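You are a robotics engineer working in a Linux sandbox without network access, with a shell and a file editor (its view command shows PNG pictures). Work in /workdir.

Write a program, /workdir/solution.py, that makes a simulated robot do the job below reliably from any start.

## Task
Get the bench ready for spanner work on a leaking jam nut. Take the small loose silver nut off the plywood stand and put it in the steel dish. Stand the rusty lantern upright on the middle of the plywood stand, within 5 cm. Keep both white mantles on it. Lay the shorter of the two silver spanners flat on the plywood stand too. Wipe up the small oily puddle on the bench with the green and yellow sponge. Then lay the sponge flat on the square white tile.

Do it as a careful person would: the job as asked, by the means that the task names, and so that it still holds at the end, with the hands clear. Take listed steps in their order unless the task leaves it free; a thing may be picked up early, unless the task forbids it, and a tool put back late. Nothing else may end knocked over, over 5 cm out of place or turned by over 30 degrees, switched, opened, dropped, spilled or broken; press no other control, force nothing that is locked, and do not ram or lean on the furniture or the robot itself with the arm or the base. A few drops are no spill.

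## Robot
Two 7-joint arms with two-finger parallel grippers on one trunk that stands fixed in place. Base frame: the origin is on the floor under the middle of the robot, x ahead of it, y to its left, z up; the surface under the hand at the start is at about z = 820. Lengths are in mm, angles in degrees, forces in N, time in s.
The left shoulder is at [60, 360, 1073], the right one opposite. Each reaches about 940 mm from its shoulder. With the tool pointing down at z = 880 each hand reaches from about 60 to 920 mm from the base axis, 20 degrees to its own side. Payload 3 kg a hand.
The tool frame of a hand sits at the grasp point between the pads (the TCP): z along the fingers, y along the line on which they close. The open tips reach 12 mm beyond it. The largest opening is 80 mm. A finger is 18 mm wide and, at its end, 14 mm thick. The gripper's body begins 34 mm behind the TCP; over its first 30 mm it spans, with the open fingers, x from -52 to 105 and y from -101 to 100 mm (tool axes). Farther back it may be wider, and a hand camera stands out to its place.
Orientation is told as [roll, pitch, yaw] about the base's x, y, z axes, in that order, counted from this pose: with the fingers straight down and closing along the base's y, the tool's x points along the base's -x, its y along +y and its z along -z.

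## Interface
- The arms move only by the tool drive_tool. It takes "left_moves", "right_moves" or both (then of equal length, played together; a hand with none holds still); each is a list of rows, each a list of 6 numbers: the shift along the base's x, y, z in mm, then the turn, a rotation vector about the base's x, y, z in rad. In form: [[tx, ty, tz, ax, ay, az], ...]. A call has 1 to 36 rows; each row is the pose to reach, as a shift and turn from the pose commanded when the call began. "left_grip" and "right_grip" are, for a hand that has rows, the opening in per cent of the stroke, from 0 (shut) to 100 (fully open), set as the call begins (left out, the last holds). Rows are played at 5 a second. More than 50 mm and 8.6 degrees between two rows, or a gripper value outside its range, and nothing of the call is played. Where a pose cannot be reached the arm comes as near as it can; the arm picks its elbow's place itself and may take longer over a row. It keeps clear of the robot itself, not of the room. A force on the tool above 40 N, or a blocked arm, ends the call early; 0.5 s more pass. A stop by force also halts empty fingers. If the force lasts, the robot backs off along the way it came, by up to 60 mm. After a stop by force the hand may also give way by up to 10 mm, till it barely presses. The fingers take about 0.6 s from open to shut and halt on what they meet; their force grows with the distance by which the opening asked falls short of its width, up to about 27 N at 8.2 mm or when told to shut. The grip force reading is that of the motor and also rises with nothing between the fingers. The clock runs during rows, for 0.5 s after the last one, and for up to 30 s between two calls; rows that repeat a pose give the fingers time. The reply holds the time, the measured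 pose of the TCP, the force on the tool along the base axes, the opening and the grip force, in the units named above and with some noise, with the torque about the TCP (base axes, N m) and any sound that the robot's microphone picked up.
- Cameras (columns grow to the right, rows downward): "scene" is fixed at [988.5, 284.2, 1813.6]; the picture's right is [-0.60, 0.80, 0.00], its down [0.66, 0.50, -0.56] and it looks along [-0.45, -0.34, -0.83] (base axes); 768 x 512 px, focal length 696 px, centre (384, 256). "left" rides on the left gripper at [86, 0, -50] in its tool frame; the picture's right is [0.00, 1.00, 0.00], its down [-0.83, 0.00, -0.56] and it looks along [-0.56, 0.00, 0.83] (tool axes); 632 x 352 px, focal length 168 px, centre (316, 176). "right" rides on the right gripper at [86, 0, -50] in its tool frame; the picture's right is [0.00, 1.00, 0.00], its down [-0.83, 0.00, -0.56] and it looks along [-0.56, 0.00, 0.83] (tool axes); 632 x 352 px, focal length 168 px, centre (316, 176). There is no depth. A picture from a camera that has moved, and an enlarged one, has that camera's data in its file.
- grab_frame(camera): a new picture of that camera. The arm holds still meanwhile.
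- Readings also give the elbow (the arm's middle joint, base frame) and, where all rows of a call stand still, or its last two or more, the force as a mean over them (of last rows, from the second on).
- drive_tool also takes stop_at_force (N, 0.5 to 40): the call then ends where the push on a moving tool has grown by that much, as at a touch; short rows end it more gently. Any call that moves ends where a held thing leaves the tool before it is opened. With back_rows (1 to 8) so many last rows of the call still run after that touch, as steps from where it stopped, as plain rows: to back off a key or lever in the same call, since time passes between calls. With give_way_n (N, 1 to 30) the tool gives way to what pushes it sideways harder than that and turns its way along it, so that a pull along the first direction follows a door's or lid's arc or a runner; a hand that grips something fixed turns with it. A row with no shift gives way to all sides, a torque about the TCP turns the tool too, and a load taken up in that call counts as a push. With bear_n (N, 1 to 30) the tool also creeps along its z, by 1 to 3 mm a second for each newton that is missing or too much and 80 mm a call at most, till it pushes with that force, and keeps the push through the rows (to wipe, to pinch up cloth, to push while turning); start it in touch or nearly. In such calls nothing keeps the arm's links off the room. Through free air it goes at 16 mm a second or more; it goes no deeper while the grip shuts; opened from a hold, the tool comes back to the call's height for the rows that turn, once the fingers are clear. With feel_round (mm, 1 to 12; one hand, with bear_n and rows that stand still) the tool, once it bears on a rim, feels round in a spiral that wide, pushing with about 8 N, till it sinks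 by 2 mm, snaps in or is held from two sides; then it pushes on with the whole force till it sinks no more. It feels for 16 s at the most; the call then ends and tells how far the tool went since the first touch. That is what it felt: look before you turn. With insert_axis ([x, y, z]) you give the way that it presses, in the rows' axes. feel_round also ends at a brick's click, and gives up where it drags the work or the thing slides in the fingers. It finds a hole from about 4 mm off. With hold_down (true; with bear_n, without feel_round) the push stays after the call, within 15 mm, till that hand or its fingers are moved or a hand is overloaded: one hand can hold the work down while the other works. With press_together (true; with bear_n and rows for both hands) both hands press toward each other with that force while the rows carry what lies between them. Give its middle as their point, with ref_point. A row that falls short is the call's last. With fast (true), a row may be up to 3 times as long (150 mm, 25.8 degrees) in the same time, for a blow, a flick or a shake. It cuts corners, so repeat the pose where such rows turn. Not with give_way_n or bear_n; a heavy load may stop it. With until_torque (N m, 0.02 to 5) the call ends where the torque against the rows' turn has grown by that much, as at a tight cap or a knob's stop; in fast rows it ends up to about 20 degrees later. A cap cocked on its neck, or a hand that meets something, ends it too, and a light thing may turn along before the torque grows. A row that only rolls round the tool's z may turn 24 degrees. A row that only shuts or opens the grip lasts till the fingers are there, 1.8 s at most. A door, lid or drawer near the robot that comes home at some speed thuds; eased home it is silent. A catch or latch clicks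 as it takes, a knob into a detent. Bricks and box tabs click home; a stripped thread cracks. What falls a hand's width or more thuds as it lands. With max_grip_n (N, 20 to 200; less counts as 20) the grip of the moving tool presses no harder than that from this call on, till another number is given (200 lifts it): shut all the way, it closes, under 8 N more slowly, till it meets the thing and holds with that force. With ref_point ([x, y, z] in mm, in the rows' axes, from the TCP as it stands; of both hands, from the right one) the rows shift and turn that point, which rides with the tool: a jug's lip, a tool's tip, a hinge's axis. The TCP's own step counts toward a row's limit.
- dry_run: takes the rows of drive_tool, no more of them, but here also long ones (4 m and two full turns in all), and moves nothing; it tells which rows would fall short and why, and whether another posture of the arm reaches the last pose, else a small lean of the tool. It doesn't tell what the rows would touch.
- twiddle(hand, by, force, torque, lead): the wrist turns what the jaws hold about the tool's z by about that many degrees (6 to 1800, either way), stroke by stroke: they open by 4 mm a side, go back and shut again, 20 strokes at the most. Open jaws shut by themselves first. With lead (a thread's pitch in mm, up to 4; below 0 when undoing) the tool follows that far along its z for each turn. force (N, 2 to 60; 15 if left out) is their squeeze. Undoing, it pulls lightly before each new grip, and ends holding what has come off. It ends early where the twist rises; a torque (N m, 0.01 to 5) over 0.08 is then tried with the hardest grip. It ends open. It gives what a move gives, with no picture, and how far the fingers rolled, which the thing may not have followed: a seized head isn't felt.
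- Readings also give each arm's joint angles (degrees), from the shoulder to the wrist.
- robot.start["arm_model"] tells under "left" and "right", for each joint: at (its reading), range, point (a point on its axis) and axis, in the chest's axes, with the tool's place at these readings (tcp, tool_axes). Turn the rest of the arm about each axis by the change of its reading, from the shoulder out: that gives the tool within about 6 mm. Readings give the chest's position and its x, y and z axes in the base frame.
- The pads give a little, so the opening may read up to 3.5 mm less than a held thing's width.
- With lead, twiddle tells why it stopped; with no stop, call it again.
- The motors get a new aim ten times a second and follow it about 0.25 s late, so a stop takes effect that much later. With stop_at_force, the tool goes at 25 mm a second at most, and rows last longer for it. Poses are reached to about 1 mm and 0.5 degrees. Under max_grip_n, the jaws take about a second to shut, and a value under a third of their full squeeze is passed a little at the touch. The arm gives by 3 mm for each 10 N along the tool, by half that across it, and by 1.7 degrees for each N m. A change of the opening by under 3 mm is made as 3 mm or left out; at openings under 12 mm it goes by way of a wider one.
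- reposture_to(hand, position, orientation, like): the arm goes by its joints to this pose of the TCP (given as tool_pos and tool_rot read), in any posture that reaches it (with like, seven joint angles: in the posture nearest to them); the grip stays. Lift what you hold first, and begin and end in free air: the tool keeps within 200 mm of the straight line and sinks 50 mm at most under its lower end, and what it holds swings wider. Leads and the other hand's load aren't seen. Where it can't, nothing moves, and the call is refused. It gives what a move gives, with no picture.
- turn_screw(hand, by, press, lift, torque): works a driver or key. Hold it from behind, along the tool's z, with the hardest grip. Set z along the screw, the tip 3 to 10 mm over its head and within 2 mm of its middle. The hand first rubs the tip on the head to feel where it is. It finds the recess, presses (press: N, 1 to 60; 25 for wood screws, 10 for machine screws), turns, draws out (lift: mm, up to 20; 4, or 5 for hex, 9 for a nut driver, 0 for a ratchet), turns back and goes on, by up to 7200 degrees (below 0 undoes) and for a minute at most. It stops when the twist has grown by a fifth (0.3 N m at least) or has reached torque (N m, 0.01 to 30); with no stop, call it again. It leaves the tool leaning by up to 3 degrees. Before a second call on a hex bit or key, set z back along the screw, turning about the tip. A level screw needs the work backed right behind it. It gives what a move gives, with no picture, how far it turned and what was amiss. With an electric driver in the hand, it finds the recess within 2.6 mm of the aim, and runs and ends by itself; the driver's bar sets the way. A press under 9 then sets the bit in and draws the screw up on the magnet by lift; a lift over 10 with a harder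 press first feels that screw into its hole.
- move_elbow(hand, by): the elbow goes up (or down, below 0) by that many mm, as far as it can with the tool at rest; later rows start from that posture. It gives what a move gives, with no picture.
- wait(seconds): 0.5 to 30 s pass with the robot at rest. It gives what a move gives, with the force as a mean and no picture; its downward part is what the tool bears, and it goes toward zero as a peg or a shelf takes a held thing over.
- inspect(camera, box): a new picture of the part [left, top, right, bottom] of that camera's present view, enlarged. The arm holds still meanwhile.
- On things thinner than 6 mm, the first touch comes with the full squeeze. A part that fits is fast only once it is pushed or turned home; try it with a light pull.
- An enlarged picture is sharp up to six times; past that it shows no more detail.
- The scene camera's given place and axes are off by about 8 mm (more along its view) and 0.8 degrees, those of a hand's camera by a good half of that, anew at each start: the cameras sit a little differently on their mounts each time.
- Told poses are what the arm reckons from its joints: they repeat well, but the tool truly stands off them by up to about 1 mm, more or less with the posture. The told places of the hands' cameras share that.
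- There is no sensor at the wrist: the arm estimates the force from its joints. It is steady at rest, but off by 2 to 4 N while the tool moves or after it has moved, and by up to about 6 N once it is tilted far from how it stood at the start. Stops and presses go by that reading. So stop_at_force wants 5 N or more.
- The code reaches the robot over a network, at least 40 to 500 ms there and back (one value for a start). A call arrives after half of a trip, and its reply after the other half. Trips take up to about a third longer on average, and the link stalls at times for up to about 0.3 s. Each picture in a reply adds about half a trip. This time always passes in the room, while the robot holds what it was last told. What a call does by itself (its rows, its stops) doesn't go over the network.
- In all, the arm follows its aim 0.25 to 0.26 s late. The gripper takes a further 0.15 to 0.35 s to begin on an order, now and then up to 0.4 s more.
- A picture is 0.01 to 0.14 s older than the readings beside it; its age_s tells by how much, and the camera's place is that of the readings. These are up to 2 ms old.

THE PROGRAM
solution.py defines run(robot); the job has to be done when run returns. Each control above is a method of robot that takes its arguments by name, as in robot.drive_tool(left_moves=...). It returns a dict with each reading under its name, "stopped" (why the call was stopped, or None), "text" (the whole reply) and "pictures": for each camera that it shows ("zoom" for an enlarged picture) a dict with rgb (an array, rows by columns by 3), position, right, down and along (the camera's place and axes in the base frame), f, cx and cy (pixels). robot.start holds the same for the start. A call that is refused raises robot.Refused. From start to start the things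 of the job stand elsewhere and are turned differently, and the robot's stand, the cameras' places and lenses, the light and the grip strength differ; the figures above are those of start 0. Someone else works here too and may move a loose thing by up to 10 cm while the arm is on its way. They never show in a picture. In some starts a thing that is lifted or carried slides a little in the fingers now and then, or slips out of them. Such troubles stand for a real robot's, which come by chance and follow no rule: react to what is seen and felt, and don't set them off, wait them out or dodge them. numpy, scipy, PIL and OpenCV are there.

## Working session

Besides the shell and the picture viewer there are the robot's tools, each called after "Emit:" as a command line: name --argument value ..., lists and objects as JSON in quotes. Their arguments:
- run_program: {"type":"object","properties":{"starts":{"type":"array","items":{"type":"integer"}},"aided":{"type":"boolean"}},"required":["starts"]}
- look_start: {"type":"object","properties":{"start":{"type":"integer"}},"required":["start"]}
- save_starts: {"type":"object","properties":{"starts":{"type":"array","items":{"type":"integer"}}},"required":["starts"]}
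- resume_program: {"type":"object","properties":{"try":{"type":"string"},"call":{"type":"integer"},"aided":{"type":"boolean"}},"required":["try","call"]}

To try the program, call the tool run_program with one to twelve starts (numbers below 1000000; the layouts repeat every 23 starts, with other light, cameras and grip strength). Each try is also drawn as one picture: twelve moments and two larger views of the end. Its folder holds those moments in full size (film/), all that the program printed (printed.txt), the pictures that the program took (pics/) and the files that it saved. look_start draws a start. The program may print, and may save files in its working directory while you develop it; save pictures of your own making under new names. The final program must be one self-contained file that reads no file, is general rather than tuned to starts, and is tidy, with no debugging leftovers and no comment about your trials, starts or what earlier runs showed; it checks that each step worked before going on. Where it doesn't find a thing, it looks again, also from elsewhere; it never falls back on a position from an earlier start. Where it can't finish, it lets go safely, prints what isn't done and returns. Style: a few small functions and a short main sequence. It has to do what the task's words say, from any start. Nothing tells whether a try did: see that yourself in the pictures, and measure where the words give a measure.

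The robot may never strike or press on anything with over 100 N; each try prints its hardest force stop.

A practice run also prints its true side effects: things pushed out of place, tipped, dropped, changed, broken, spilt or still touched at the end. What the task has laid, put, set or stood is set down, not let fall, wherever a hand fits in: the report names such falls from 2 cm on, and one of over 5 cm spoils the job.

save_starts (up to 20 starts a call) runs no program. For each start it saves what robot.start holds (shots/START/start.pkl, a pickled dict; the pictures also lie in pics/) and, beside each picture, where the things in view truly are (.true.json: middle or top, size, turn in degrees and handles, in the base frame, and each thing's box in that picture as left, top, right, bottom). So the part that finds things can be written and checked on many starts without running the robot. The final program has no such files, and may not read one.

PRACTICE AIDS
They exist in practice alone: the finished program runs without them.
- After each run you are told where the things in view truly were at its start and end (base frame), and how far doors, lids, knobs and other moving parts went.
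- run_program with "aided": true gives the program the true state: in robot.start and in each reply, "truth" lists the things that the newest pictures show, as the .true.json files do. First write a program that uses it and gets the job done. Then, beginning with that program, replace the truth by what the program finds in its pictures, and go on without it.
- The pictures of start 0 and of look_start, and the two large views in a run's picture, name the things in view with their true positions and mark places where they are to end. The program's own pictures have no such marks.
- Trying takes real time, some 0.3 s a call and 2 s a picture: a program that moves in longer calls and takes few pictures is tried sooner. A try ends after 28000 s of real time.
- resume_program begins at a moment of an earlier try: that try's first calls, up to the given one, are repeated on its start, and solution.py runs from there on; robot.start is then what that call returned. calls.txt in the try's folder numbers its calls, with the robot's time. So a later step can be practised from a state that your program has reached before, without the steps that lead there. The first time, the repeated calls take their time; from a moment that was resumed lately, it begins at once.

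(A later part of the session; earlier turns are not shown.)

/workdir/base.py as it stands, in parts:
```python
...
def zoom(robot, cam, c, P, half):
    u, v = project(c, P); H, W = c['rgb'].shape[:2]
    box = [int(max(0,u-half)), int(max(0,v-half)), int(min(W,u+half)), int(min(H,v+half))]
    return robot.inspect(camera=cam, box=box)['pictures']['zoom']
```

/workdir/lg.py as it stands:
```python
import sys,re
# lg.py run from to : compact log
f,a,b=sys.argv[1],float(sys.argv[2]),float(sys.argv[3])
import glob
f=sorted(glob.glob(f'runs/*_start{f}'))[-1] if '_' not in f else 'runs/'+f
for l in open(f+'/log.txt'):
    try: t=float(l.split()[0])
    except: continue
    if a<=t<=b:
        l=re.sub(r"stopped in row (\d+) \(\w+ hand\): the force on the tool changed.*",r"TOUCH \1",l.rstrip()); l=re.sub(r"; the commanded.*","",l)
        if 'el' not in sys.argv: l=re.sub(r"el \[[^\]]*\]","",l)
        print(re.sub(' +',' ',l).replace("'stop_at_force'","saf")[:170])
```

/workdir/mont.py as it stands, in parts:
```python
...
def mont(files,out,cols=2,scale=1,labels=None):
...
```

View /workdir/runs/009_start201/film.png

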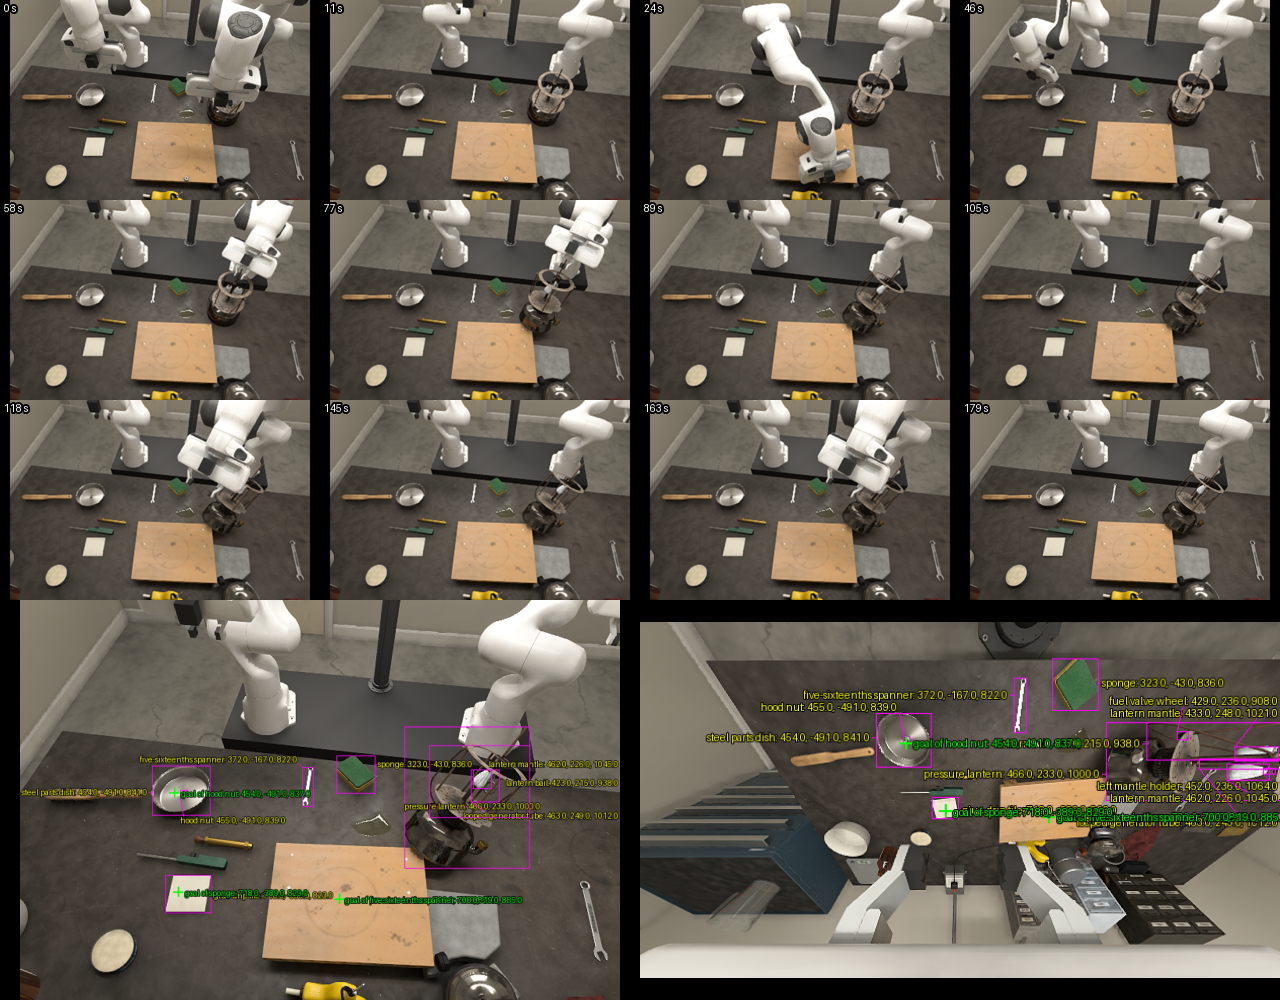

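```bash
cd /workdir && ls runs/009_start201 runs/009_start201/film runs/009_start201/pics | head -60; sed -n 28,42p runs/009_start201/calls.txt | cut -c1-200; cat runs/009_start201/printed.txt | head; python lg.py 205 40 120 | head -50
```

```text
runs/009_start201:
calls.txt
film
film.png
log.txt
looks.pkl
pics
printed.txt
solution.py

runs/009_start201/film:
00_0s.png
01_11s.png
02_24s.png
03_46s.png
04_58s.png
05_77s.png
06_89s.png
07_105s.png
08_118s.png
09_145s.png
10_163s.png
11_179s.png

runs/009_start201/pics:
000_left.json
000_left.png
000_right.json
000_right.png
000_scene.json
000_scene.png
006_zoom.json
006_zoom.png
009_zoom.json
009_zoom.png
010_zoom.json
010_zoom.png
011_zoom.json
011_zoom.png
014_zoom.json
014_zoom.png
024_zoom.json
024_zoom.png
033_zoom.json
033_zoom.png
034_zoom.json
034_zoom.png
038_zoom.json
038_zoom.png
057_zoom.json
057_zoom.png
058_zoom.json
058_zoom.png
061_zoom.json
061_zoom.png
063_zoom.json
063_zoom.png
066_zoom.json
066_zoom.png
067_zoom.json
28 49.8 s drive_tool
29 52.0 s drive_tool
30 52.1 s inspect
31 53.5 s drive_tool
32 56.5 s drive_tool
33 57.9 s drive_tool
34 61.4 s drive_tool
35 68.6 s drive_tool
36 70.0 s drive_tool
37 71.3 s drive_tool
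38 72.1 s drive_tool
39 73.6 s drive_tool
40 77.2 s drive_tool
41 78.3 s drive_tool
42 80.7 s drive_tool
Setback: something is in the way under the hand
Setback: the lantern is nowhere to be seen
Setback: the lantern is nowhere to be seen
Setback: the lantern is nowhere to be seen
Setback: the lantern is nowhere to be seen
Setback: the lantern is nowhere to be seen
Setback: the lantern is nowhere to be seen
Setback: the lantern is nowhere to be seen
Setback: the lantern is nowhere to be seen
Setback: the lantern is nowhere to be seen
 42.8 r n23 {saf: 6} [373.1 -399.8 852.4 -7.3 0.0] op 14.0 gf 33.4 F [-0.9 1.0 1.9] TOUCH 17
 44.1 r n8 {saf: 6} [373.2 -400.1 852.4 -7.0 -0.1] op 14.0 gf 33.3 F [0.3 -0.1 2.4] TOUCH 3
 45.5 r n1 {'right_grip': 50.0} [373.3 -400.1 852.4 -7.0 -0.1] op 40.0 gf 0.0 F [0.6 -0.1 1.8] 
 48.0 r n9 [373.1 -400.0 992.4 -7.0 -0.2] op 40.0 gf 0.0 F [0.3 -1.6 -0.2] 
 48.0 put_nut_in_dish None [0.54 0.59 0.77] 72.2s
 48.0 choose 3 [373.1 -399.7 848.0 -7.2 0.0] room 38
 48.9 r n1 [373.0 -400.0 987.9 -7.0 -0.2] op 40.0 gf 0.0 F [-0.3 -0.1 1.7] 
 48.9 look 6 right [373.1 -399.7 850.0] 110
 48.9 see_dish [373.1 -399.7 820.0] yaw 0.0 [] [0.77] 0.3s
 48.9 choose 3 [373.1 -399.7 848.0 -7.2 0.0] room 38
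 48.9 look 7 right [373.1 -399.7 848.0] 70
 48.9 nut_is_in_dish True [0.77] 5.4s
 48.9 choose 1 [452.0 249.0 1120.0 -28.0 40.0] room 195
 52.5 r n11 [400.5 -329.6 1300.2 -0.4 0.3] op 40.0 gf 0.0 F [0.9 -0.3 -0.8] 
 54.8 l n8 [389.0 282.0 1204.6 -27.8 39.8] op 80.0 gf 0.0 F [-1.6 0.6 -0.7] 
 54.8 look 8 left [452.0 249.0 1063.0] 100
 54.8 see_lantern [451.4 249.6 820.0] yaw 0.0 [] [0.72] 0.2s
 54.8 choose 1 [451.4 249.6 1120.0 -28.0 40.0] room 195
 56.4 l n1 {'left_grip': 75.0} [389.1 282.1 1204.5 -27.8 39.9] op 60.0 gf 0.1 F [-1.5 0.9 -0.7] 
 59.5 l n12 [451.7 250.4 1120.3 -27.8 40.3] op 60.0 gf 0.1 F [-2.2 0.0 0.8] 
 61.2 l n1 {'left_grip': 0.0} [451.7 249.9 1119.6 -27.9 40.2] op 4.8 gf 33.1 F [-3.4 -0.6 0.4] 
 65.0 l n15 [451.2 249.5 1215.0 -28.3 40.2] op 4.5 gf 32.9 F [-1.1 -0.4 -8.2] 
 71.0 l n33 [688.9 59.3 1216.4 -27.8 39.9] op 0.0 gf 24.9 F [-1.6 0.3 0.7] stopped in row 28 (left hand): the held thing left the tool
 71.0 SETBACK stopped in row 28 (left hand): the held thing left the tool
 72.5 l n1 {'left_grip': 75.0} [689.1 59.3 1216.6 -27.8 39.9] op 59.5 gf 0.2 F [-0.7 0.4 -0.4] 
 74.5 l n7 [626.5 92.8 1300.8 -27.8 39.9] op 59.5 gf 0.0 F [-1.0 -0.2 -0.8] 
 74.5 choose 1 [451.4 249.6 1120.0 -28.0 40.0] room 195
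 76.9 l n8 [440.0 219.9 1259.5 -27.7 40.0] op 59.5 gf 0.0 F [-0.7 0.4 0.0] 
 78.4 l n4 [388.7 282.3 1204.4 -27.8 40.0] op 59.5 gf 0.0 F [-1.8 0.2 -0.3] 
 78.4 look 9 left [451.4 249.6 1063.0] 100
 78.4 see_lantern None [0.18 0.11] 0.4s
 78.4 look 10 left [451.4 249.6 1063.0] 220
 78.4 see_lantern None [0.47 0.17] 0.3s
 81.9 l n8 [430.6 160.4 1360.4 -10.2 10.0] op 59.5 gf 0.0 F [0.2 0.2 1.1] 
 81.9 look 11 left [620.0 150.0 1063.0] 400
 81.9 see_lantern [470.0 62.0 820.0] yaw 0.0 [] [0.67] 0.2s
 81.9 choose 1 [470.0 62.0 1120.0 -28.0 40.0] room 195
 84.6 l n8 [407.2 94.9 1204.2 -27.9 39.8] op 59.5 gf 0.1 F [-1.4 -0.3 -0.1] 
 84.6 look 12 left [470.0 62.0 1063.0] 100
 84.6 see_lantern [468.9 61.4 820.0] yaw 0.0 [] [0.73] 0.2s
 84.6 choose 1 [468.9 61.4 1120.0 -28.0 40.0] room 195
 84.6 look 13 left [468.9 61.4 1020.0] 70
 84.6 count_mantles 1 [] 0.0s
 84.6 lantern_is_on_stand False [0.18 0.11 0.47 0.17 0.67 0.73] 48.0s
 84.6 choose 1 [468.9 61.4 1120.0 -28.0 40.0] room 195
 84.6 look 14 left [468.9 61.4 1063.0] 100
 84.6 see_lantern [468.9 61.4 820.0] yaw 0.0 [] [0.73] 0.2s
 84.6 choose 1 [468.9 61.4 1120.0 -28.0 40.0] room 195
 88.8 l n12 [469.2 61.7 1119.5 -27.9 40.1] op 59.5 gf 0.0 F [-2.6 0.7 0.2] 
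 90.2 l n1 {'left_grip': 0.0} [468.9 61.6 1119.5 -27.9 40.2] op 4.8 gf 33.6 F [-3.7 -0.3 -0.6] 
```

```bash
cd /workdir && python lg.py 205 90 112 | head -30; grep -n "" runs/009_start205/calls.txt | sed -n 28,40p; cat runs/009_start205/printed.txt
```

```text
 90.2 l n1 {'left_grip': 0.0} [468.9 61.6 1119.5 -27.9 40.2] op 4.8 gf 33.6 F [-3.7 -0.3 -0.6] 
 94.0 l n16 [469.2 61.7 1215.6 -27.9 40.1] op 4.8 gf 32.8 F [-1.6 0.2 -8.0] 
 99.5 l n24 [709.1 42.6 1214.5 -28.2 39.8] op 4.8 gf 33.5 F [-1.7 -0.3 -8.1] 
 103.7 l n18 {saf: 6} [709.7 43.9 1185.1 -28.2 39.9] op 4.8 gf 33.0 F [-2.7 0.5 -4.9] TOUCH 18
 105.4 l n1 {'left_grip': 75.0} [709.7 43.6 1184.7 -27.7 40.0] op 59.8 gf 0.0 F [-2.0 0.1 0.2] 
 107.5 l n7 [646.5 76.4 1269.2 -27.7 40.0] op 59.8 gf 0.0 F [-0.5 0.0 -1.8] 
 107.5 stand_lantern None [0.73] 71.6s
 107.5 choose 1 [709.4 43.2 1185.0 -28.0 40.0] room 153
 107.5 look 15 left [709.4 43.2 1128.0] 100
 107.5 see_lantern [708.3 45.5 885.0] yaw 0.0 [] [0.17 0.65] 0.4s
 107.5 choose 1 [708.3 45.5 1185.0 -28.0 40.0] room 154
 107.5 look 16 left [708.3 45.5 1085.0] 70
 107.5 count_mantles 1 [] 0.0s
 107.5 lantern_is_on_stand True [0.17 0.65] 5.2s
28:28 49.5 s inspect
29:29 52.5 s drive_tool
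30:30 54.8 s drive_tool
31:31 54.9 s inspect
32:32 56.4 s drive_tool
33:33 59.5 s drive_tool
34:34 61.2 s drive_tool
35:35 65.0 s drive_tool
36:36 71.0 s drive_tool
37:37 72.5 s drive_tool
38:38 74.5 s drive_tool
39:39 76.9 s drive_tool
40:40 78.4 s drive_tool
Setback: stopped in row 28 (left hand): the held thing left the tool; the commanded pose is now the measured one
Not done: keep both mantles on the lantern
```

View /workdir/runs/009_start205/film.png

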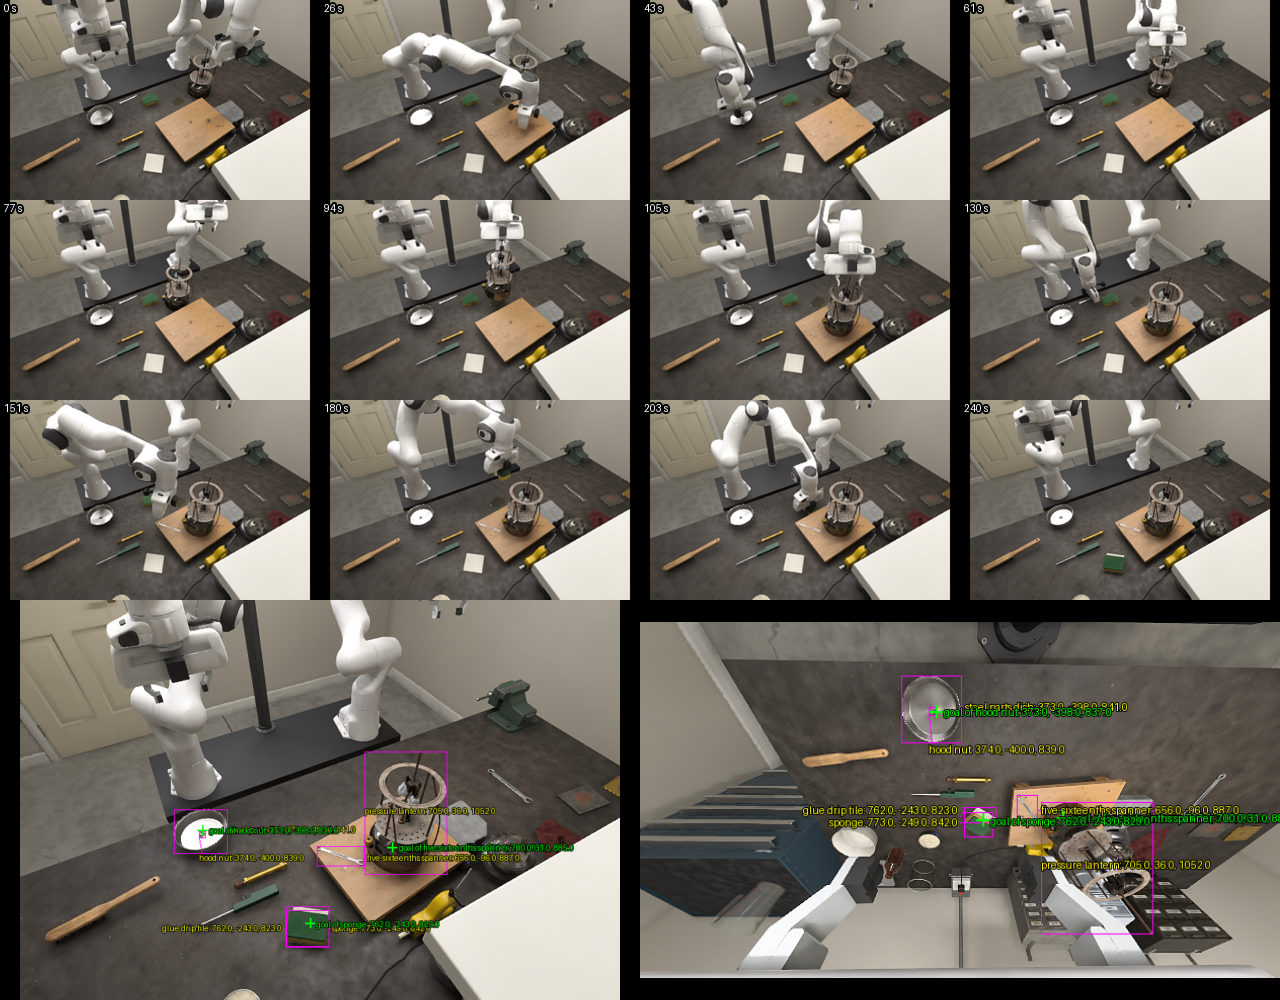

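```bash
cd /workdir && cp solution.py solution_dev_009.py && cat > solution.py <<'EOF'
import numpy as np
def run(robot):
    p=np.array(robot.start["left_tool_pos"]); print(p)
    goal=np.array([709.4,43.2,1215.0]) if p[1]>220 else np.array([710.3,0.5,1215.0])
    way=goal-p
    shares=(1-np.cos(np.linspace(0,np.pi,34)[1:]))/2
    rows=[[*(s*way),0,0,0] for s in shares]
    r=robot.drive_tool(left_moves=rows); print(r["text"][:600])
    robot.inspect(camera="left",box=[160,0,480,352])
    robot.inspect(camera="scene",box=[300,50,700,450])
EOF
```

```text
(no output)
```

Emit:
resume_program --try "009_start205" --call 35

```text
start 205: the program ran to its end; ended at 71 s after 3 calls; force stops 0; side effects: sponge was laid on the spill, not wiped over it; picture: runs/010_start205/film.png
truly, at the start (base frame, mm): hood nut middle [712.0, 110.0, 890.0], turned -111.0 degrees; steel parts dish middle [373.0, -398.0, 841.0], turned 103.0 degrees; pressure lantern middle [440.0, 250.0, 987.0], turned -90.0 degrees; plywood work stand top [700.0, 31.0, 885.0], turned -84.0 degrees; five-sixteenths spanner middle [301.0, -206.0, 822.0], turned -85.0 degrees; sponge middle [384.0, -86.0, 836.0]; glue drip tile middle [762.0, -243.0, 823.0], turned 144.0 degrees; right mantle holder middle [451.0, 229.0, 1047.0], turned to 0.0 degrees (shut 0.0, open 8.0); lantern mantle middle [451.0, 231.0, 1023.0], turned -90.0 degrees; lantern mantle middle [451.0, 274.0, 1024.0], turned -90.0 degrees; looped generator tube middle [430.0, 246.0, 1004.0], turned -90.0 degrees; lantern bail middle [470.0, 208.0, 938.0], turned to -0.0 degrees (shut 0.0, open 160.0); cable tie tail middle [895.0, 65.0, 989.0], turned to -0.0 degrees (shut 0.0, open -80.0); fuel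 valve wheel middle [454.0, 174.0, 924.0], turned to 0.0 degrees (shut 0.0, open 180.0); stove knob middle [800.0, 229.0, 878.0], turned -69.0 degrees; hard foam pad middle [730.0, 272.0, 840.0], turned -90.0 degrees
truly, at the end (base frame, mm): hood nut middle [374.0, -400.0, 839.0], turned -137.0 degrees; steel parts dish middle [373.0, -398.0, 841.0], turned 103.0 degrees; pressure lantern middle [474.0, 44.0, 993.0], turned -51.0 degrees; plywood work stand top [701.0, 31.0, 885.0], turned -84.0 degrees; five-sixteenths spanner middle [301.0, -206.0, 822.0], turned -85.0 degrees; sponge middle [384.0, -86.0, 836.0]; glue drip tile middle [762.0, -243.0, 823.0], turned 144.0 degrees; lantern mantle middle [497.0, 37.0, 1028.0], turned -51.0 degrees; lantern mantle middle [470.0, 70.0, 1030.0], turned -51.0 degrees; looped generator tube middle [470.0, 35.0, 1011.0], turned -51.0 degrees; cable tie tail middle [895.0, 65.0, 989.0], turned to -0.0 degrees (shut 0.0, open -80.0); lantern bail middle [520.0, 28.0, 941.0], turned to -0.0 degrees (shut 0.0, open 160.0); fuel valve wheel middle [529.0, -9.0, 929.0], turned to 0.0 degrees (shut 0.0, open 180.0); plywood work stand middle [701.0, 31.0, 852.0], turned -84.0 degrees; stove knob middle [800.0, 229.0, 878.0], turned -69.0 degrees; glue gun trigger middle [892.0, 42.0, 877.0], turned to -0.0 degrees (shut 0.0, open 16.0)
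truly, parts that move: right mantle holder turns from 0 (shut) to 8 (open) degrees: 0 at the start, 0 to 0 on the way, -0 at the end; lantern bail turns from 0 (shut) to 160 (open) degrees: -0 at the start, -0 to 0.3 on the way, -0 at the end; cable tie tail turns from 0 (shut) to -80 (open) degrees: -0 at the start, -0 to -0 on the way, -0 at the end; fuel valve wheel turns from 0 (shut) to 180 (open) degrees: 0 at the start, 0 to 0 on the way, 0 at the end; glue gun trigger turns from 0 (shut) to 16 (open) degrees: -0 at the start, -0 to -0 on the way, -0 at the end; stove case handle turns from 0 (shut) to 90 (open) degrees: -0 at the start, -0 to -0 on the way, -0 at the end; pump plunger slides from 0 (shut) to 90 (open) mm: 0 at the start, 0 to 0 on the way, 0 at the end; lighter trigger slides from 0 (shut) to 9 (open) mm: -0 at the start, -0 to -0 on the way, -0 at the end
[ 451.1  249.4 1214.9]
clock: 70.5
left_tool_pos: [676.2, 70.2, 1215.3]
left_tool_rot: [0.0, -40.0, -28.3]
left_force: [-1.6, 0.1, -0.8]
left_ft_torque: [-0.25, -0.1, -0.04]
left_opening: 0.0
left_grip_force: 25.6
left_joint angles: [24.1, 2.0, 1.0, 110.1, 4.4, 28.0, -6.4]
left_elbow: [145.1, 321.1, 1386.0]
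right_tool_pos: [400.4, -329.9, 1299.9]
right_tool_rot: [0.3, -0.2, -0.4]
right_force: [-0.5, -0.1, 0.3]
right_ft_torque: [-0.06, -0.08, -0.34]
right_opening: 40.0
right_grip_force: 0.1
right_joint angles: [-4.2, -36.1, 5.7, 118.8, 3.7, 97.0, 1.3]
right_elbow: [-59.0, -342.8, 1376.9]
left joints allow a turn abou
```

Emit:
resume_program --try "009_start201" --call 34

```text
start 201: the program ran to its end; ended at 69 s after 3 calls; force stops 0; side effects: lantern is still touched; sponge was laid on the spill, not wiped over it; picture: runs/011_start201/film.png
truly, at the start (base frame, mm): hood nut middle [814.0, 42.0, 890.0], turned 27.0 degrees; steel parts dish middle [454.0, -491.0, 841.0], turned 7.0 degrees; pressure lantern middle [440.0, 200.0, 987.0], turned -90.0 degrees; plywood work stand top [700.0, -19.0, 885.0], turned -84.0 degrees; five-sixteenths spanner middle [372.0, -167.0, 822.0], turned 3.0 degrees; sponge middle [323.0, -43.0, 836.0]; glue drip tile middle [718.0, -389.0, 823.0], turned 98.0 degrees; lantern bail middle [470.0, 158.0, 938.0], turned to -0.0 degrees (shut 0.0, open 160.0); fuel valve wheel middle [454.0, 124.0, 924.0], turned to 0.0 degrees (shut 0.0, open 180.0); cable tie tail middle [895.0, 15.0, 989.0], turned to -0.0 degrees (shut 0.0, open -80.0); plywood work stand middle [700.0, -19.0, 852.0], turned -84.0 degrees; stove knob middle [800.0, 179.0, 878.0], turned -69.0 degrees; brass hand pump middle [580.0, -330.0, 830.0], turned 90.0 degrees; pump plunger middle [580.0, -400.0, 830.0], slid to 0.0 (shut 0.0, open 90.0); long gas lighter middle [636.0, -433.0, 829.0], turned -90.0 degrees; hard foam pad middle [730.0, 222.0, 840.0], turned -90.0 degrees
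truly, at the end (base frame, mm): hood nut middle [455.0, -491.0, 839.0], turned -27.0 degrees; steel parts dish middle [454.0, -491.0, 841.0], turned 7.0 degrees; pressure lantern middle [700.0, 1.0, 1056.0], turned -90.0 degrees; plywood work stand top [700.0, -19.0, 885.0], turned -84.0 degrees; five-sixteenths spanner middle [372.0, -167.0, 822.0], turned 3.0 degrees; sponge middle [323.0, -43.0, 836.0]; glue drip tile middle [718.0, -389.0, 823.0], turned 98.0 degrees; right mantle holder middle [711.0, -20.0, 1116.0], turned to 0.0 degrees (shut 0.0, open 8.0); left mantle holder middle [711.0, 23.0, 1116.0], turned to 0.0 degrees (shut 0.0, open 8.0); lantern mantle middle [711.0, -18.0, 1093.0], turned -90.0 degrees; lantern mantle middle [711.0, 25.0, 1093.0], turned -90.0 degrees; looped generator tube middle [690.0, -3.0, 1074.0], turned -90.0 degrees; lantern bail middle [731.0, -41.0, 1007.0], turned to -0.0 degrees (shut 0.0, open 160.0); fuel valve wheel middle [715.0, -75.0, 994.0], turned to 0.0 degrees (shut 0.0, open 180.0); filler cap middle [624.0, -2.0, 973.0], turned -90.0 degrees; cable tie tail middle [895.0, 15.0, 989.0], turned to -0.0 degrees (shut 0.0, open -80.0)
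truly, parts that move: lantern bail turns from 0 (shut) to 160 (open) degrees: -0 at the start, -0 to -0 on the way, -0 at the end; fuel valve wheel turns from 0 (shut) to 180 (open) degrees: 0 at the start, 0 to 0 on the way, 0 at the end; cable tie tail turns from 0 (shut) to -80 (open) degrees: -0 at the start, -0 to -0 on the way, -0 at the end; pump plunger slides from 0 (shut) to 90 (open) mm: 0 at the start, 0 to 0 on the way, 0 at the end; lighter trigger slides from 0 (shut) to 9 (open) mm: -0 at the start, -0 to -0 on the way, -0 at the end; glue gun trigger turns from 0 (shut) to 16 (open) degrees: -0 at the start, -0 to -0 on the way, -0 at the end; stove case handle turns from 0 (shut) to 90 (open) degrees: -0 at the start, -0 to -0 on the way, -0 at the end; right mantle holder turns from 0 (shut) to 8 (open) degrees: 0 at the start, 0 to 0 on the way, 0 at the end
[ 449.8  199.4 1214.6]
clock: 68.6
left_tool_pos: [710.7, 0.2, 1214.8]
left_tool_rot: [0.2, -39.9, -31.0]
left_force: [-0.2, -0.4, -8.6]
left_ft_torque: [0.07, -0.12, 0.18]
left_opening: 4.8
left_grip_force: 22.2
left_joint angles: [31.0, 13.3, -2.3, 95.2, 3.2, 31.6, -4.1]
left_elbow: [192.9, 284.0, 1362.0]
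right_tool_pos: [400.3, -329.8, 1299.6]
right_tool_rot: [0.0, 0.0, -0.4]
right_force: [-1.1, -1.9, 0.3]
right_ft_torque: [0.25, -0.06, -0.1]
right_opening: 39.8
right_grip_force: 0.1
right_joint angles: [-4.4, -36.0, 6.0, 118.7, 3.6, 97.2, 1.3]
right_elbow: [-58.1, -342.1, 1376.9]
left joints allow a turn about t
```

View /workdir/runs/010_start205/film.png

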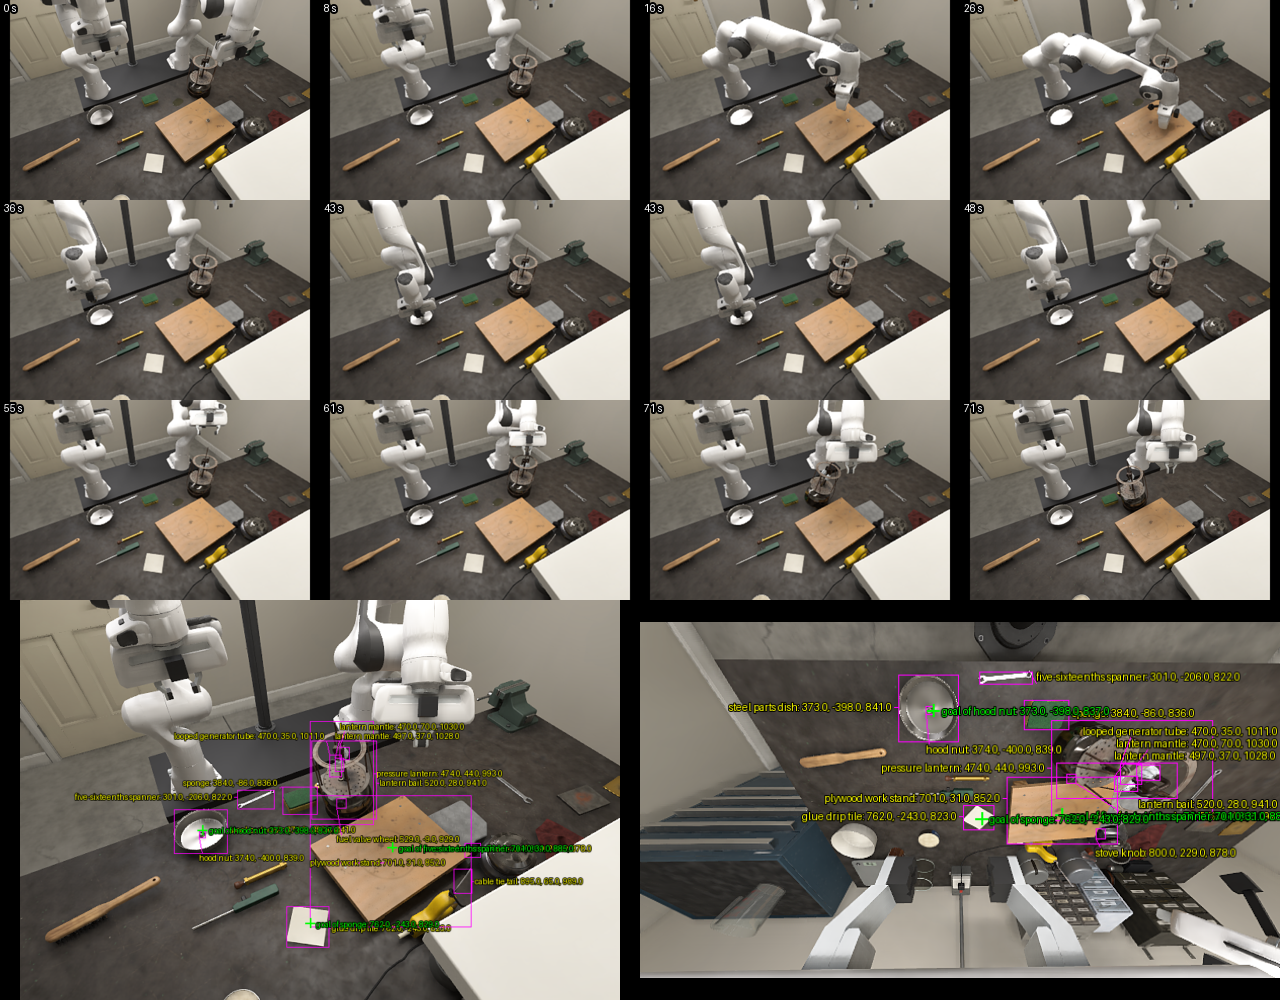

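```bash
cd /workdir && ls runs/010_start205/film runs/010_start205/pics runs/011_start201/pics runs/011_start201/film
```

```text
runs/010_start205/film:
00_0s.png
01_8s.png
02_16s.png
03_26s.png
04_36s.png
05_43s.png
06_43s.png
07_48s.png
08_55s.png
09_61s.png
10_71s.png
11_71s.png

runs/010_start205/pics:
047_zoom.json
047_zoom.png
048_zoom.json
048_zoom.png

runs/011_start201/film:
00_0s.png
01_5s.png
02_11s.png
03_16s.png
04_24s.png
05_35s.png
06_41s.png
07_46s.png
08_52s.png
09_58s.png
10_69s.png
11_69s.png

runs/011_start201/pics:
047_zoom.json
047_zoom.png
048_zoom.json
048_zoom.png
```

```bash
cd /workdir && cat > solution.py <<'EOF'
import numpy as np
def run(robot):
    p=np.array(robot.start["left_tool_pos"]); print(p)
    goal=np.array([709.4,43.2,1215.0]) if p[1]>220 else np.array([710.3,0.5,1215.0])
    way=goal-p
    shares=np.r_[0,(1-np.cos(np.linspace(0,np.pi,34)[1:]))/2]
    for k in range(0,33,3):
        rows=[[*((s-shares[k])*way),0,0,0] for s in shares[k+1:k+4]]
        r=robot.drive_tool(left_moves=rows)
        g=robot.inspect(camera="left",box=[236,100,396,352])
        t=[x for x in g["truth"] if x["name"]=="pressure lantern"]
        print(r["clock"],r["left_tool_pos"],r["left_force"],r["left_opening"],t[0]["middle"] if t else None,r["stopped"])
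        if r["stopped"]: break
EOF
```

```text
(no output)
```

Emit:
resume_program --try "009_start205" --call 35 --aided true

```text
start 205: the program crashed; ended at 66 s after 2 calls; force stops 0; side effects: lantern is still touched; sponge was laid on the spill, not wiped over it; picture: runs/012_start205/film.png
truly, at the start (base frame, mm): hood nut middle [712.0, 110.0, 890.0], turned -111.0 degrees; steel parts dish middle [373.0, -398.0, 841.0], turned 103.0 degrees; pressure lantern middle [440.0, 250.0, 987.0], turned -90.0 degrees; plywood work stand top [700.0, 31.0, 885.0], turned -84.0 degrees; five-sixteenths spanner middle [301.0, -206.0, 822.0], turned -85.0 degrees; sponge middle [384.0, -86.0, 836.0]; glue drip tile middle [762.0, -243.0, 823.0], turned 144.0 degrees; right mantle holder middle [451.0, 229.0, 1047.0], turned to 0.0 degrees (shut 0.0, open 8.0); lantern mantle middle [451.0, 231.0, 1023.0], turned -90.0 degrees; lantern mantle middle [451.0, 274.0, 1024.0], turned -90.0 degrees; looped generator tube middle [430.0, 246.0, 1004.0], turned -90.0 degrees; lantern bail middle [470.0, 208.0, 938.0], turned to -0.0 degrees (shut 0.0, open 160.0); cable tie tail middle [895.0, 65.0, 989.0], turned to -0.0 degrees (shut 0.0, open -80.0); fuel valve wheel middle [454.0, 174.0, 924.0], turned to 0.0 degrees (shut 0.0, open 180.0); stove knob middle [800.0, 229.0, 878.0], turned -69.0 degrees; hard foam pad middle [730.0, 272.0, 840.0], turned -90.0 degrees
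truly, at the end (base frame, mm): hood nut middle [374.0, -400.0, 839.0], turned -137.0 degrees; steel parts dish middle [373.0, -398.0, 841.0], turned 103.0 degrees; pressure lantern middle [444.0, 249.0, 1047.0], turned -90.0 degrees; plywood work stand top [700.0, 31.0, 885.0], turned -84.0 degrees; five-sixteenths spanner middle [301.0, -206.0, 822.0], turned -85.0 degrees; sponge middle [384.0, -86.0, 836.0]; glue drip tile middle [762.0, -243.0, 823.0], turned 144.0 degrees; right mantle holder middle [455.0, 228.0, 1107.0], turned to -0.0 degrees (shut 0.0, open 8.0); left mantle holder middle [455.0, 271.0, 1107.0], turned to -0.0 degrees (shut 0.0, open 8.0); lantern mantle middle [455.0, 229.0, 1083.0], turned -90.0 degrees; lantern mantle middle [455.0, 272.0, 1084.0], turned -90.0 degrees; looped generator tube middle [434.0, 244.0, 1064.0], turned -90.0 degrees; generator jam nut middle [447.0, 242.0, 1018.0], turned to 0.0 degrees (shut 0.0, open 1440.0); lantern bail middle [475.0, 207.0, 998.0], turned to -0.0 degrees (shut 0.0, open 160.0); fuel valve wheel middle [459.0, 172.0, 984.0], turned to 0.0 degrees (shut 0.0, open 180.0); filler cap middle [368.0, 246.0, 963.0], turned -90.0 degrees
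truly, parts that move: right mantle holder turns from 0 (shut) to 8 (open) degrees: 0 at the start, 0 to 0 on the way, -0 at the end; lantern bail turns from 0 (shut) to 160 (open) degrees: -0 at the start, -0 to -0 on the way, -0 at the end; cable tie tail turns from 0 (shut) to -80 (open) degrees: -0 at the start, -0 to -0 on the way, -0 at the end; fuel valve wheel turns from 0 (shut) to 180 (open) degrees: 0 at the start, 0 to 0 on the way, 0 at the end; left mantle holder turns from 0 (shut) to 8 (open) degrees: 0 at the start, 0 to 0 on the way, -0 at the end; generator jam nut turns from 0 (shut) to 1440 (open) degrees: 0 at the start, 0 to 0 on the way, 0 at the end
[ 451.1  249.4 1214.9]
Traceback (most recent call last):
  File "solution.py", line 12, in run
    print(r["clock"],r["left_tool_pos"],r["left_force"],r["left_opening"],t[0]["middle"] if t else None,r["stopped"])
                                                                          ~~~~^^^^^^^^^^
KeyError: 'middle'
```

```bash
cd /workdir && cat > solution.py <<'EOF'
import numpy as np
def run(robot):
    p=np.array(robot.start["left_tool_pos"]); print(p)
    for k in range(10):
        rows=[[0,0,5,0,0,0],[0,0,10,0,0,0]]
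        r=robot.drive_tool(left_moves=rows)
        g=robot.inspect(camera="left",box=[196,60,436,352])
        t=[x for x in g["truth"] if "pressure" in str(x)]
        if k==0: print(t, r["text"])
        print(r["clock"],r["left_tool_pos"],r["left_force"],r["left_opening"],r["left_grip_force"],[v for k,v in t[0].items() if "middle" in k or "pos" in k] if t else None,r["stopped"])
        if r["stopped"]: break
    for k in range(8):
        rows=[[10*i,-7.5*i,0,0,0,0] for i in (1,2,3)]
        r=robot.drive_tool(left_moves=rows)
        g=robot.inspect(camera="left",box=[196,60,436,352])
        t=[x for x in g["truth"] if "pressure" in str(x)]
        print(r["clock"],r["left_tool_pos"],r["left_force"],r["left_opening"],r["left_grip_force"],[v for k,v in t[0].items() if "middle" in k or "pos" in k] if t else None,r["stopped"])
        if r["stopped"]: break
EOF
head -c 700 shots/0/pics/000_left.true.json
```

```text
{"time_s": 0.0, "things": [{"name": "hood nut", "centre": [811.0, 37.0, 890.0], "size": [19.0, 18.0, 10.0], "yaw": 96.0, "tilt": 0, "foot_top_z": [885.0, 895.0], "box": [224, 205, 231, 212]}, {"name": "steel parts dish", "centre": [389.0, -226.0, 841.0], "size": [150.0, 146.0, 42.0], "yaw": -173.0, "tilt": 0, "foot_top_z": [820.0, 862.0], "box": [0, 0, 75, 72]}, {"name": "pressure lantern", "centre": [440.0, 300.0, 987.0], "size": [151.0, 171.0, 334.0], "yaw": -90.0, "tilt": 0, "foot_top_z": [820.0, 1154.0], "box": [234, 0, 392, 135]}, {"name": "plywood work stand", "top": [700.0, 81.0, 885.0], "size": [310.0, 230.0], "yaw": -84.0}, {"name": "five-sixteenths spanner", "centre": [359.0, -45.0
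```

Emit:
resume_program --try "009_start201" --call 33 --aided true

```text
start 201: the program ran to its end; ended at 80 s after 36 calls; force stops 0; side effects: lantern is still touched; sponge was laid on the spill, not wiped over it; picture: runs/013_start201/film.png
truly, at the start (base frame, mm): hood nut middle [814.0, 42.0, 890.0], turned 27.0 degrees; steel parts dish middle [454.0, -491.0, 841.0], turned 7.0 degrees; pressure lantern middle [440.0, 200.0, 987.0], turned -90.0 degrees; plywood work stand top [700.0, -19.0, 885.0], turned -84.0 degrees; five-sixteenths spanner middle [372.0, -167.0, 822.0], turned 3.0 degrees; sponge middle [323.0, -43.0, 836.0]; glue drip tile middle [718.0, -389.0, 823.0], turned 98.0 degrees; lantern bail middle [470.0, 158.0, 938.0], turned to -0.0 degrees (shut 0.0, open 160.0); fuel valve wheel middle [454.0, 124.0, 924.0], turned to 0.0 degrees (shut 0.0, open 180.0); cable tie tail middle [895.0, 15.0, 989.0], turned to -0.0 degrees (shut 0.0, open -80.0); plywood work stand middle [700.0, -19.0, 852.0], turned -84.0 degrees; stove knob middle [800.0, 179.0, 878.0], turned -69.0 degrees; brass hand pump middle [580.0, -330.0, 830.0], turned 90.0 degrees; pump plunger middle [580.0, -400.0, 830.0], slid to 0.0 (shut 0.0, open 90.0); long gas lighter middle [636.0, -433.0, 829.0], turned -90.0 degrees; hard foam pad middle [730.0, 222.0, 840.0], turned -90.0 degrees
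truly, at the end (base frame, mm): hood nut middle [455.0, -491.0, 839.0], turned -27.0 degrees; steel parts dish middle [454.0, -491.0, 841.0], turned 7.0 degrees; pressure lantern middle [677.0, 22.0, 1076.0], turned -89.0 degrees; plywood work stand top [700.0, -19.0, 885.0], turned -84.0 degrees; five-sixteenths spanner middle [372.0, -167.0, 822.0], turned 3.0 degrees; sponge middle [323.0, -43.0, 836.0]; glue drip tile middle [718.0, -389.0, 823.0], turned 98.0 degrees; right mantle holder middle [688.0, 1.0, 1136.0], turned to 0.0 degrees (shut 0.0, open 8.0); left mantle holder middle [688.0, 44.0, 1136.0], turned to 0.0 degrees (shut 0.0, open 8.0); lantern mantle middle [688.0, 2.0, 1112.0], turned -89.0 degrees; lantern mantle middle [687.0, 46.0, 1113.0], turned -89.0 degrees; looped generator tube middle [667.0, 17.0, 1093.0], turned -89.0 degrees; lantern bail middle [708.0, -19.0, 1027.0], turned to -0.0 degrees (shut 0.0, open 160.0); fuel valve wheel middle [693.0, -54.0, 1013.0], turned to 0.0 degrees (shut 0.0, open 180.0); filler cap middle [600.0, 17.0, 992.0], turned -89.0 degrees; cable tie tail middle [895.0, 15.0, 989.0], turned to -0.0 degrees (shut 0.0, open -80.0)
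truly, parts that move: lantern bail turns from 0 (shut) to 160 (open) degrees: -0 at the start, -0 to -0 on the way, -0 at the end; fuel valve wheel turns from 0 (shut) to 180 (open) degrees: 0 at the start, 0 to 0 on the way, 0 at the end; cable tie tail turns from 0 (shut) to -80 (open) degrees: -0 at the start, -0 to -0 on the way, -0 at the end; pump plunger slides from 0 (shut) to 90 (open) mm: 0 at the start, 0 to 0 on the way, 0 at the end; lighter trigger slides from 0 (shut) to 9 (open) mm: -0 at the start, -0 to -0 on the way, -0 at the end; glue gun trigger turns from 0 (shut) to 16 (open) degrees: -0 at the start, -0 to -0 on the way, -0 at the end; stove case handle turns from 0 (shut) to 90 (open) degrees: -0 at the start, -0 to -0 on the way, -0 at the end; right mantle holder turns from 0 (shut) to 8 (open) degrees: 0 at the start, 0 to 0 on the way, 0 at the end
[ 450.5  199.5 1119.7]
[{'name': 'pressure lantern', 'centre': [439.0, 201.0, 996.0], 'size': [151.0, 171.0, 334.0], 'yaw': -90.0, 'tilt': 0, 'foot_top_z': [829.0, 1164.0]}] clock: 58.8
left_tool_pos: [450.6, 199.6, 1128.3]
left_tool_rot: [0.2, -39.9, -31.0]
left_force: [-0.9, -0.6, -9.8]
left_ft_torque: [0.23, -0.02, 0.09]
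left_opening: 4.8
left_grip_force: 21.2
left_joint angles: [29.0, -41.8, -7.9, 163.2, 2.4, 18.8, -11.7]
left_elbow: [-64.9, 442.0, 1363.0]
right_tool_pos: [400.4, -329.8, 1299.4]
right_tool_rot: [0.0, 0.0, -0.4]
right_force: [-0.9, -2.3, -0.4]
right_ft_torque: [0.24, -0.13, -0.05]
right_opening: 39.8
right_grip_force: 0.0
right_joint angles: [-4.4, -36.0, 6.0, 118.7, 3.6, 97.2, 1.3]
right_elbow: [-58.0, -342.0, 1376.8]
left joints allow a turn about the tool's z of: [250.0, -170.0]
chest position: [0.2, -0.1, 1072.9]
chest axes: [[1.0, 0.0, -0.0002], [0.0, 1.0, 0.0], [0.0002, 0.0, 1.0]]
58.8 [450.6, 199.6, 1128.3] [-0.9, -0.6, -9.8] 4.8 21.2 [] None
59.9 [450.3, 199.8, 1139.3] [-1.1, -2.2, -8.7] 4.8 21.9 [] None
61.0 [450.1, 199.2, 1149.6] [-0.6, -0.5, -8.9] 4.8 21.6 [] None
62.1 [450.2, 199.4, 1160.4] [-0.1, -1.3, -8.9] 4.8 22.2 [] None
63.2 [450.4, 199.9, 1169.1] [-0.2, -2.4, -8.0] 4.8 22.5 [] None
64.3 [450.7, 199.3, 1179.8] [-1.0, -0.4, -8.8] 4.8 22.1 [] None
65.3 [450.2, 199.1, 1189.7] [0.2, -0.9, -8.3] 4.8 21.8 [] None
66.4 [450.7, 198.9, 1199.8] [-1.6, -1.4, -8.6] 4.8 22.3 [] None
67.5 [450.5, 198.9, 1209.9] [-1.4, -0.6, -8.7] 4.8 22.3 [] None
68.6 [450.6, 198.7, 1220.0] [-0.4, -2.5, -7.9] 4.8 21.8 [] None
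70.6 [479.8, 177.2, 1220.6] [0.4, -1.3, -8.4] 4.8 21.9 [] None
71.9 [509.9, 154.3, 1220.3] [-1.5, -0.5, -8.3] 4.8 21.9 [] None
73.2 [540.1, 131.9, 1220.4] [-0.8, -1.2, -8.1] 4.8 21.6 [] None
74.5 [569.8, 109.6, 1220.6] [-2.3, 0.2, -8.2] 4.8 22.0 [] None
75.7 [600.3, 86.8, 1219.5] [-0.9, 0.3, -7.8] 4.8 21.7 [] None
77.0 [629.6, 64.8, 1220.6] [-1.6, -0.5, -7.8] 4.8 21.8 [] None
78.4 [659.9, 42.0, 1220.4] [-1.4, -1.5, -8.1] 4.8 22.3 [] None
79.7 [689.8, 19.7, 1220.8] [-1.8, -0.3, -8.2] 4.8 21.3 [] None
```

```bash
cd /workdir && cat mont.py; ls runs/013_start201/pics | head -5; python - <<'EOF'
import glob,cv2
from mont import mont
fs=sorted(glob.glob('runs/013_start201/pics/*zoom.png'))
print(len(fs),cv2.imread(fs[0]).shape)
mont(fs,'m.png',6,0.4)
EOF
```

```text
import sys
from PIL import Image, ImageDraw
def mont(files,out,cols=2,scale=1,labels=None):
    ims=[Image.open(f).convert('RGB') if isinstance(f,str) else Image.fromarray(f) for f in files]
    ims=[i.resize((int(i.width*scale),int(i.height*scale)),Image.LANCZOS) for i in ims]
    w=max(i.width for i in ims);h=max(i.height for i in ims)
    rows=(len(ims)+cols-1)//cols
    M=Image.new('RGB',(w*cols,h*rows))
    for k,i in enumerate(ims):
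        ImageDraw.Draw(i).text((4,4),str(labels[k] if labels else (files[k][-40:] if isinstance(files[k],str) else k)),fill=(255,255,0))
        M.paste(i,((k%cols)*w,(k//cols)*h))
    M.save(out)
if __name__=='__main__':
    mont(sys.argv[4:],sys.argv[1],int(sys.argv[2]),float(sys.argv[3]))
045_zoom.json
045_zoom.png
047_zoom.json
047_zoom.png
049_zoom.json
18 (352, 632, 3)
```

View /workdir/m.png

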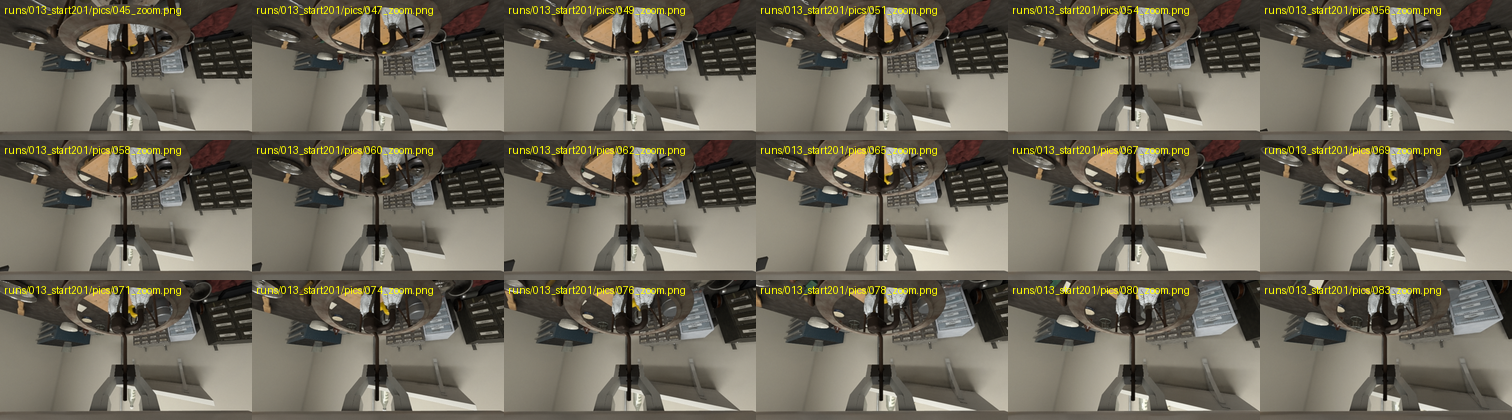

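```bash
cd /workdir && cat > solution.py <<'EOF'
import numpy as np
def run(robot):
    def step(rows):
        r=robot.drive_tool(left_moves=rows)
        g=robot.inspect(camera="left",box=[166,0,466,200])
        t=[x for x in g["truth"] if "pressure" in x["name"]]
        print(r["clock"],r["left_tool_pos"],r["left_force"][2],r["left_opening"],round(r["left_tool_pos"][2]-t[0]["foot_top_z"][0]-300,1),t[0]["tilt"],r["stopped"])
    for k in range(7): step([[0,0,10,0,0,0],[0,0,20,0,0,0]])
    for k in range(7): step([[10*i,-7.5*i,0,0,0,0] for i in (1,2,3)])
EOF
```

```text
(no output)
```

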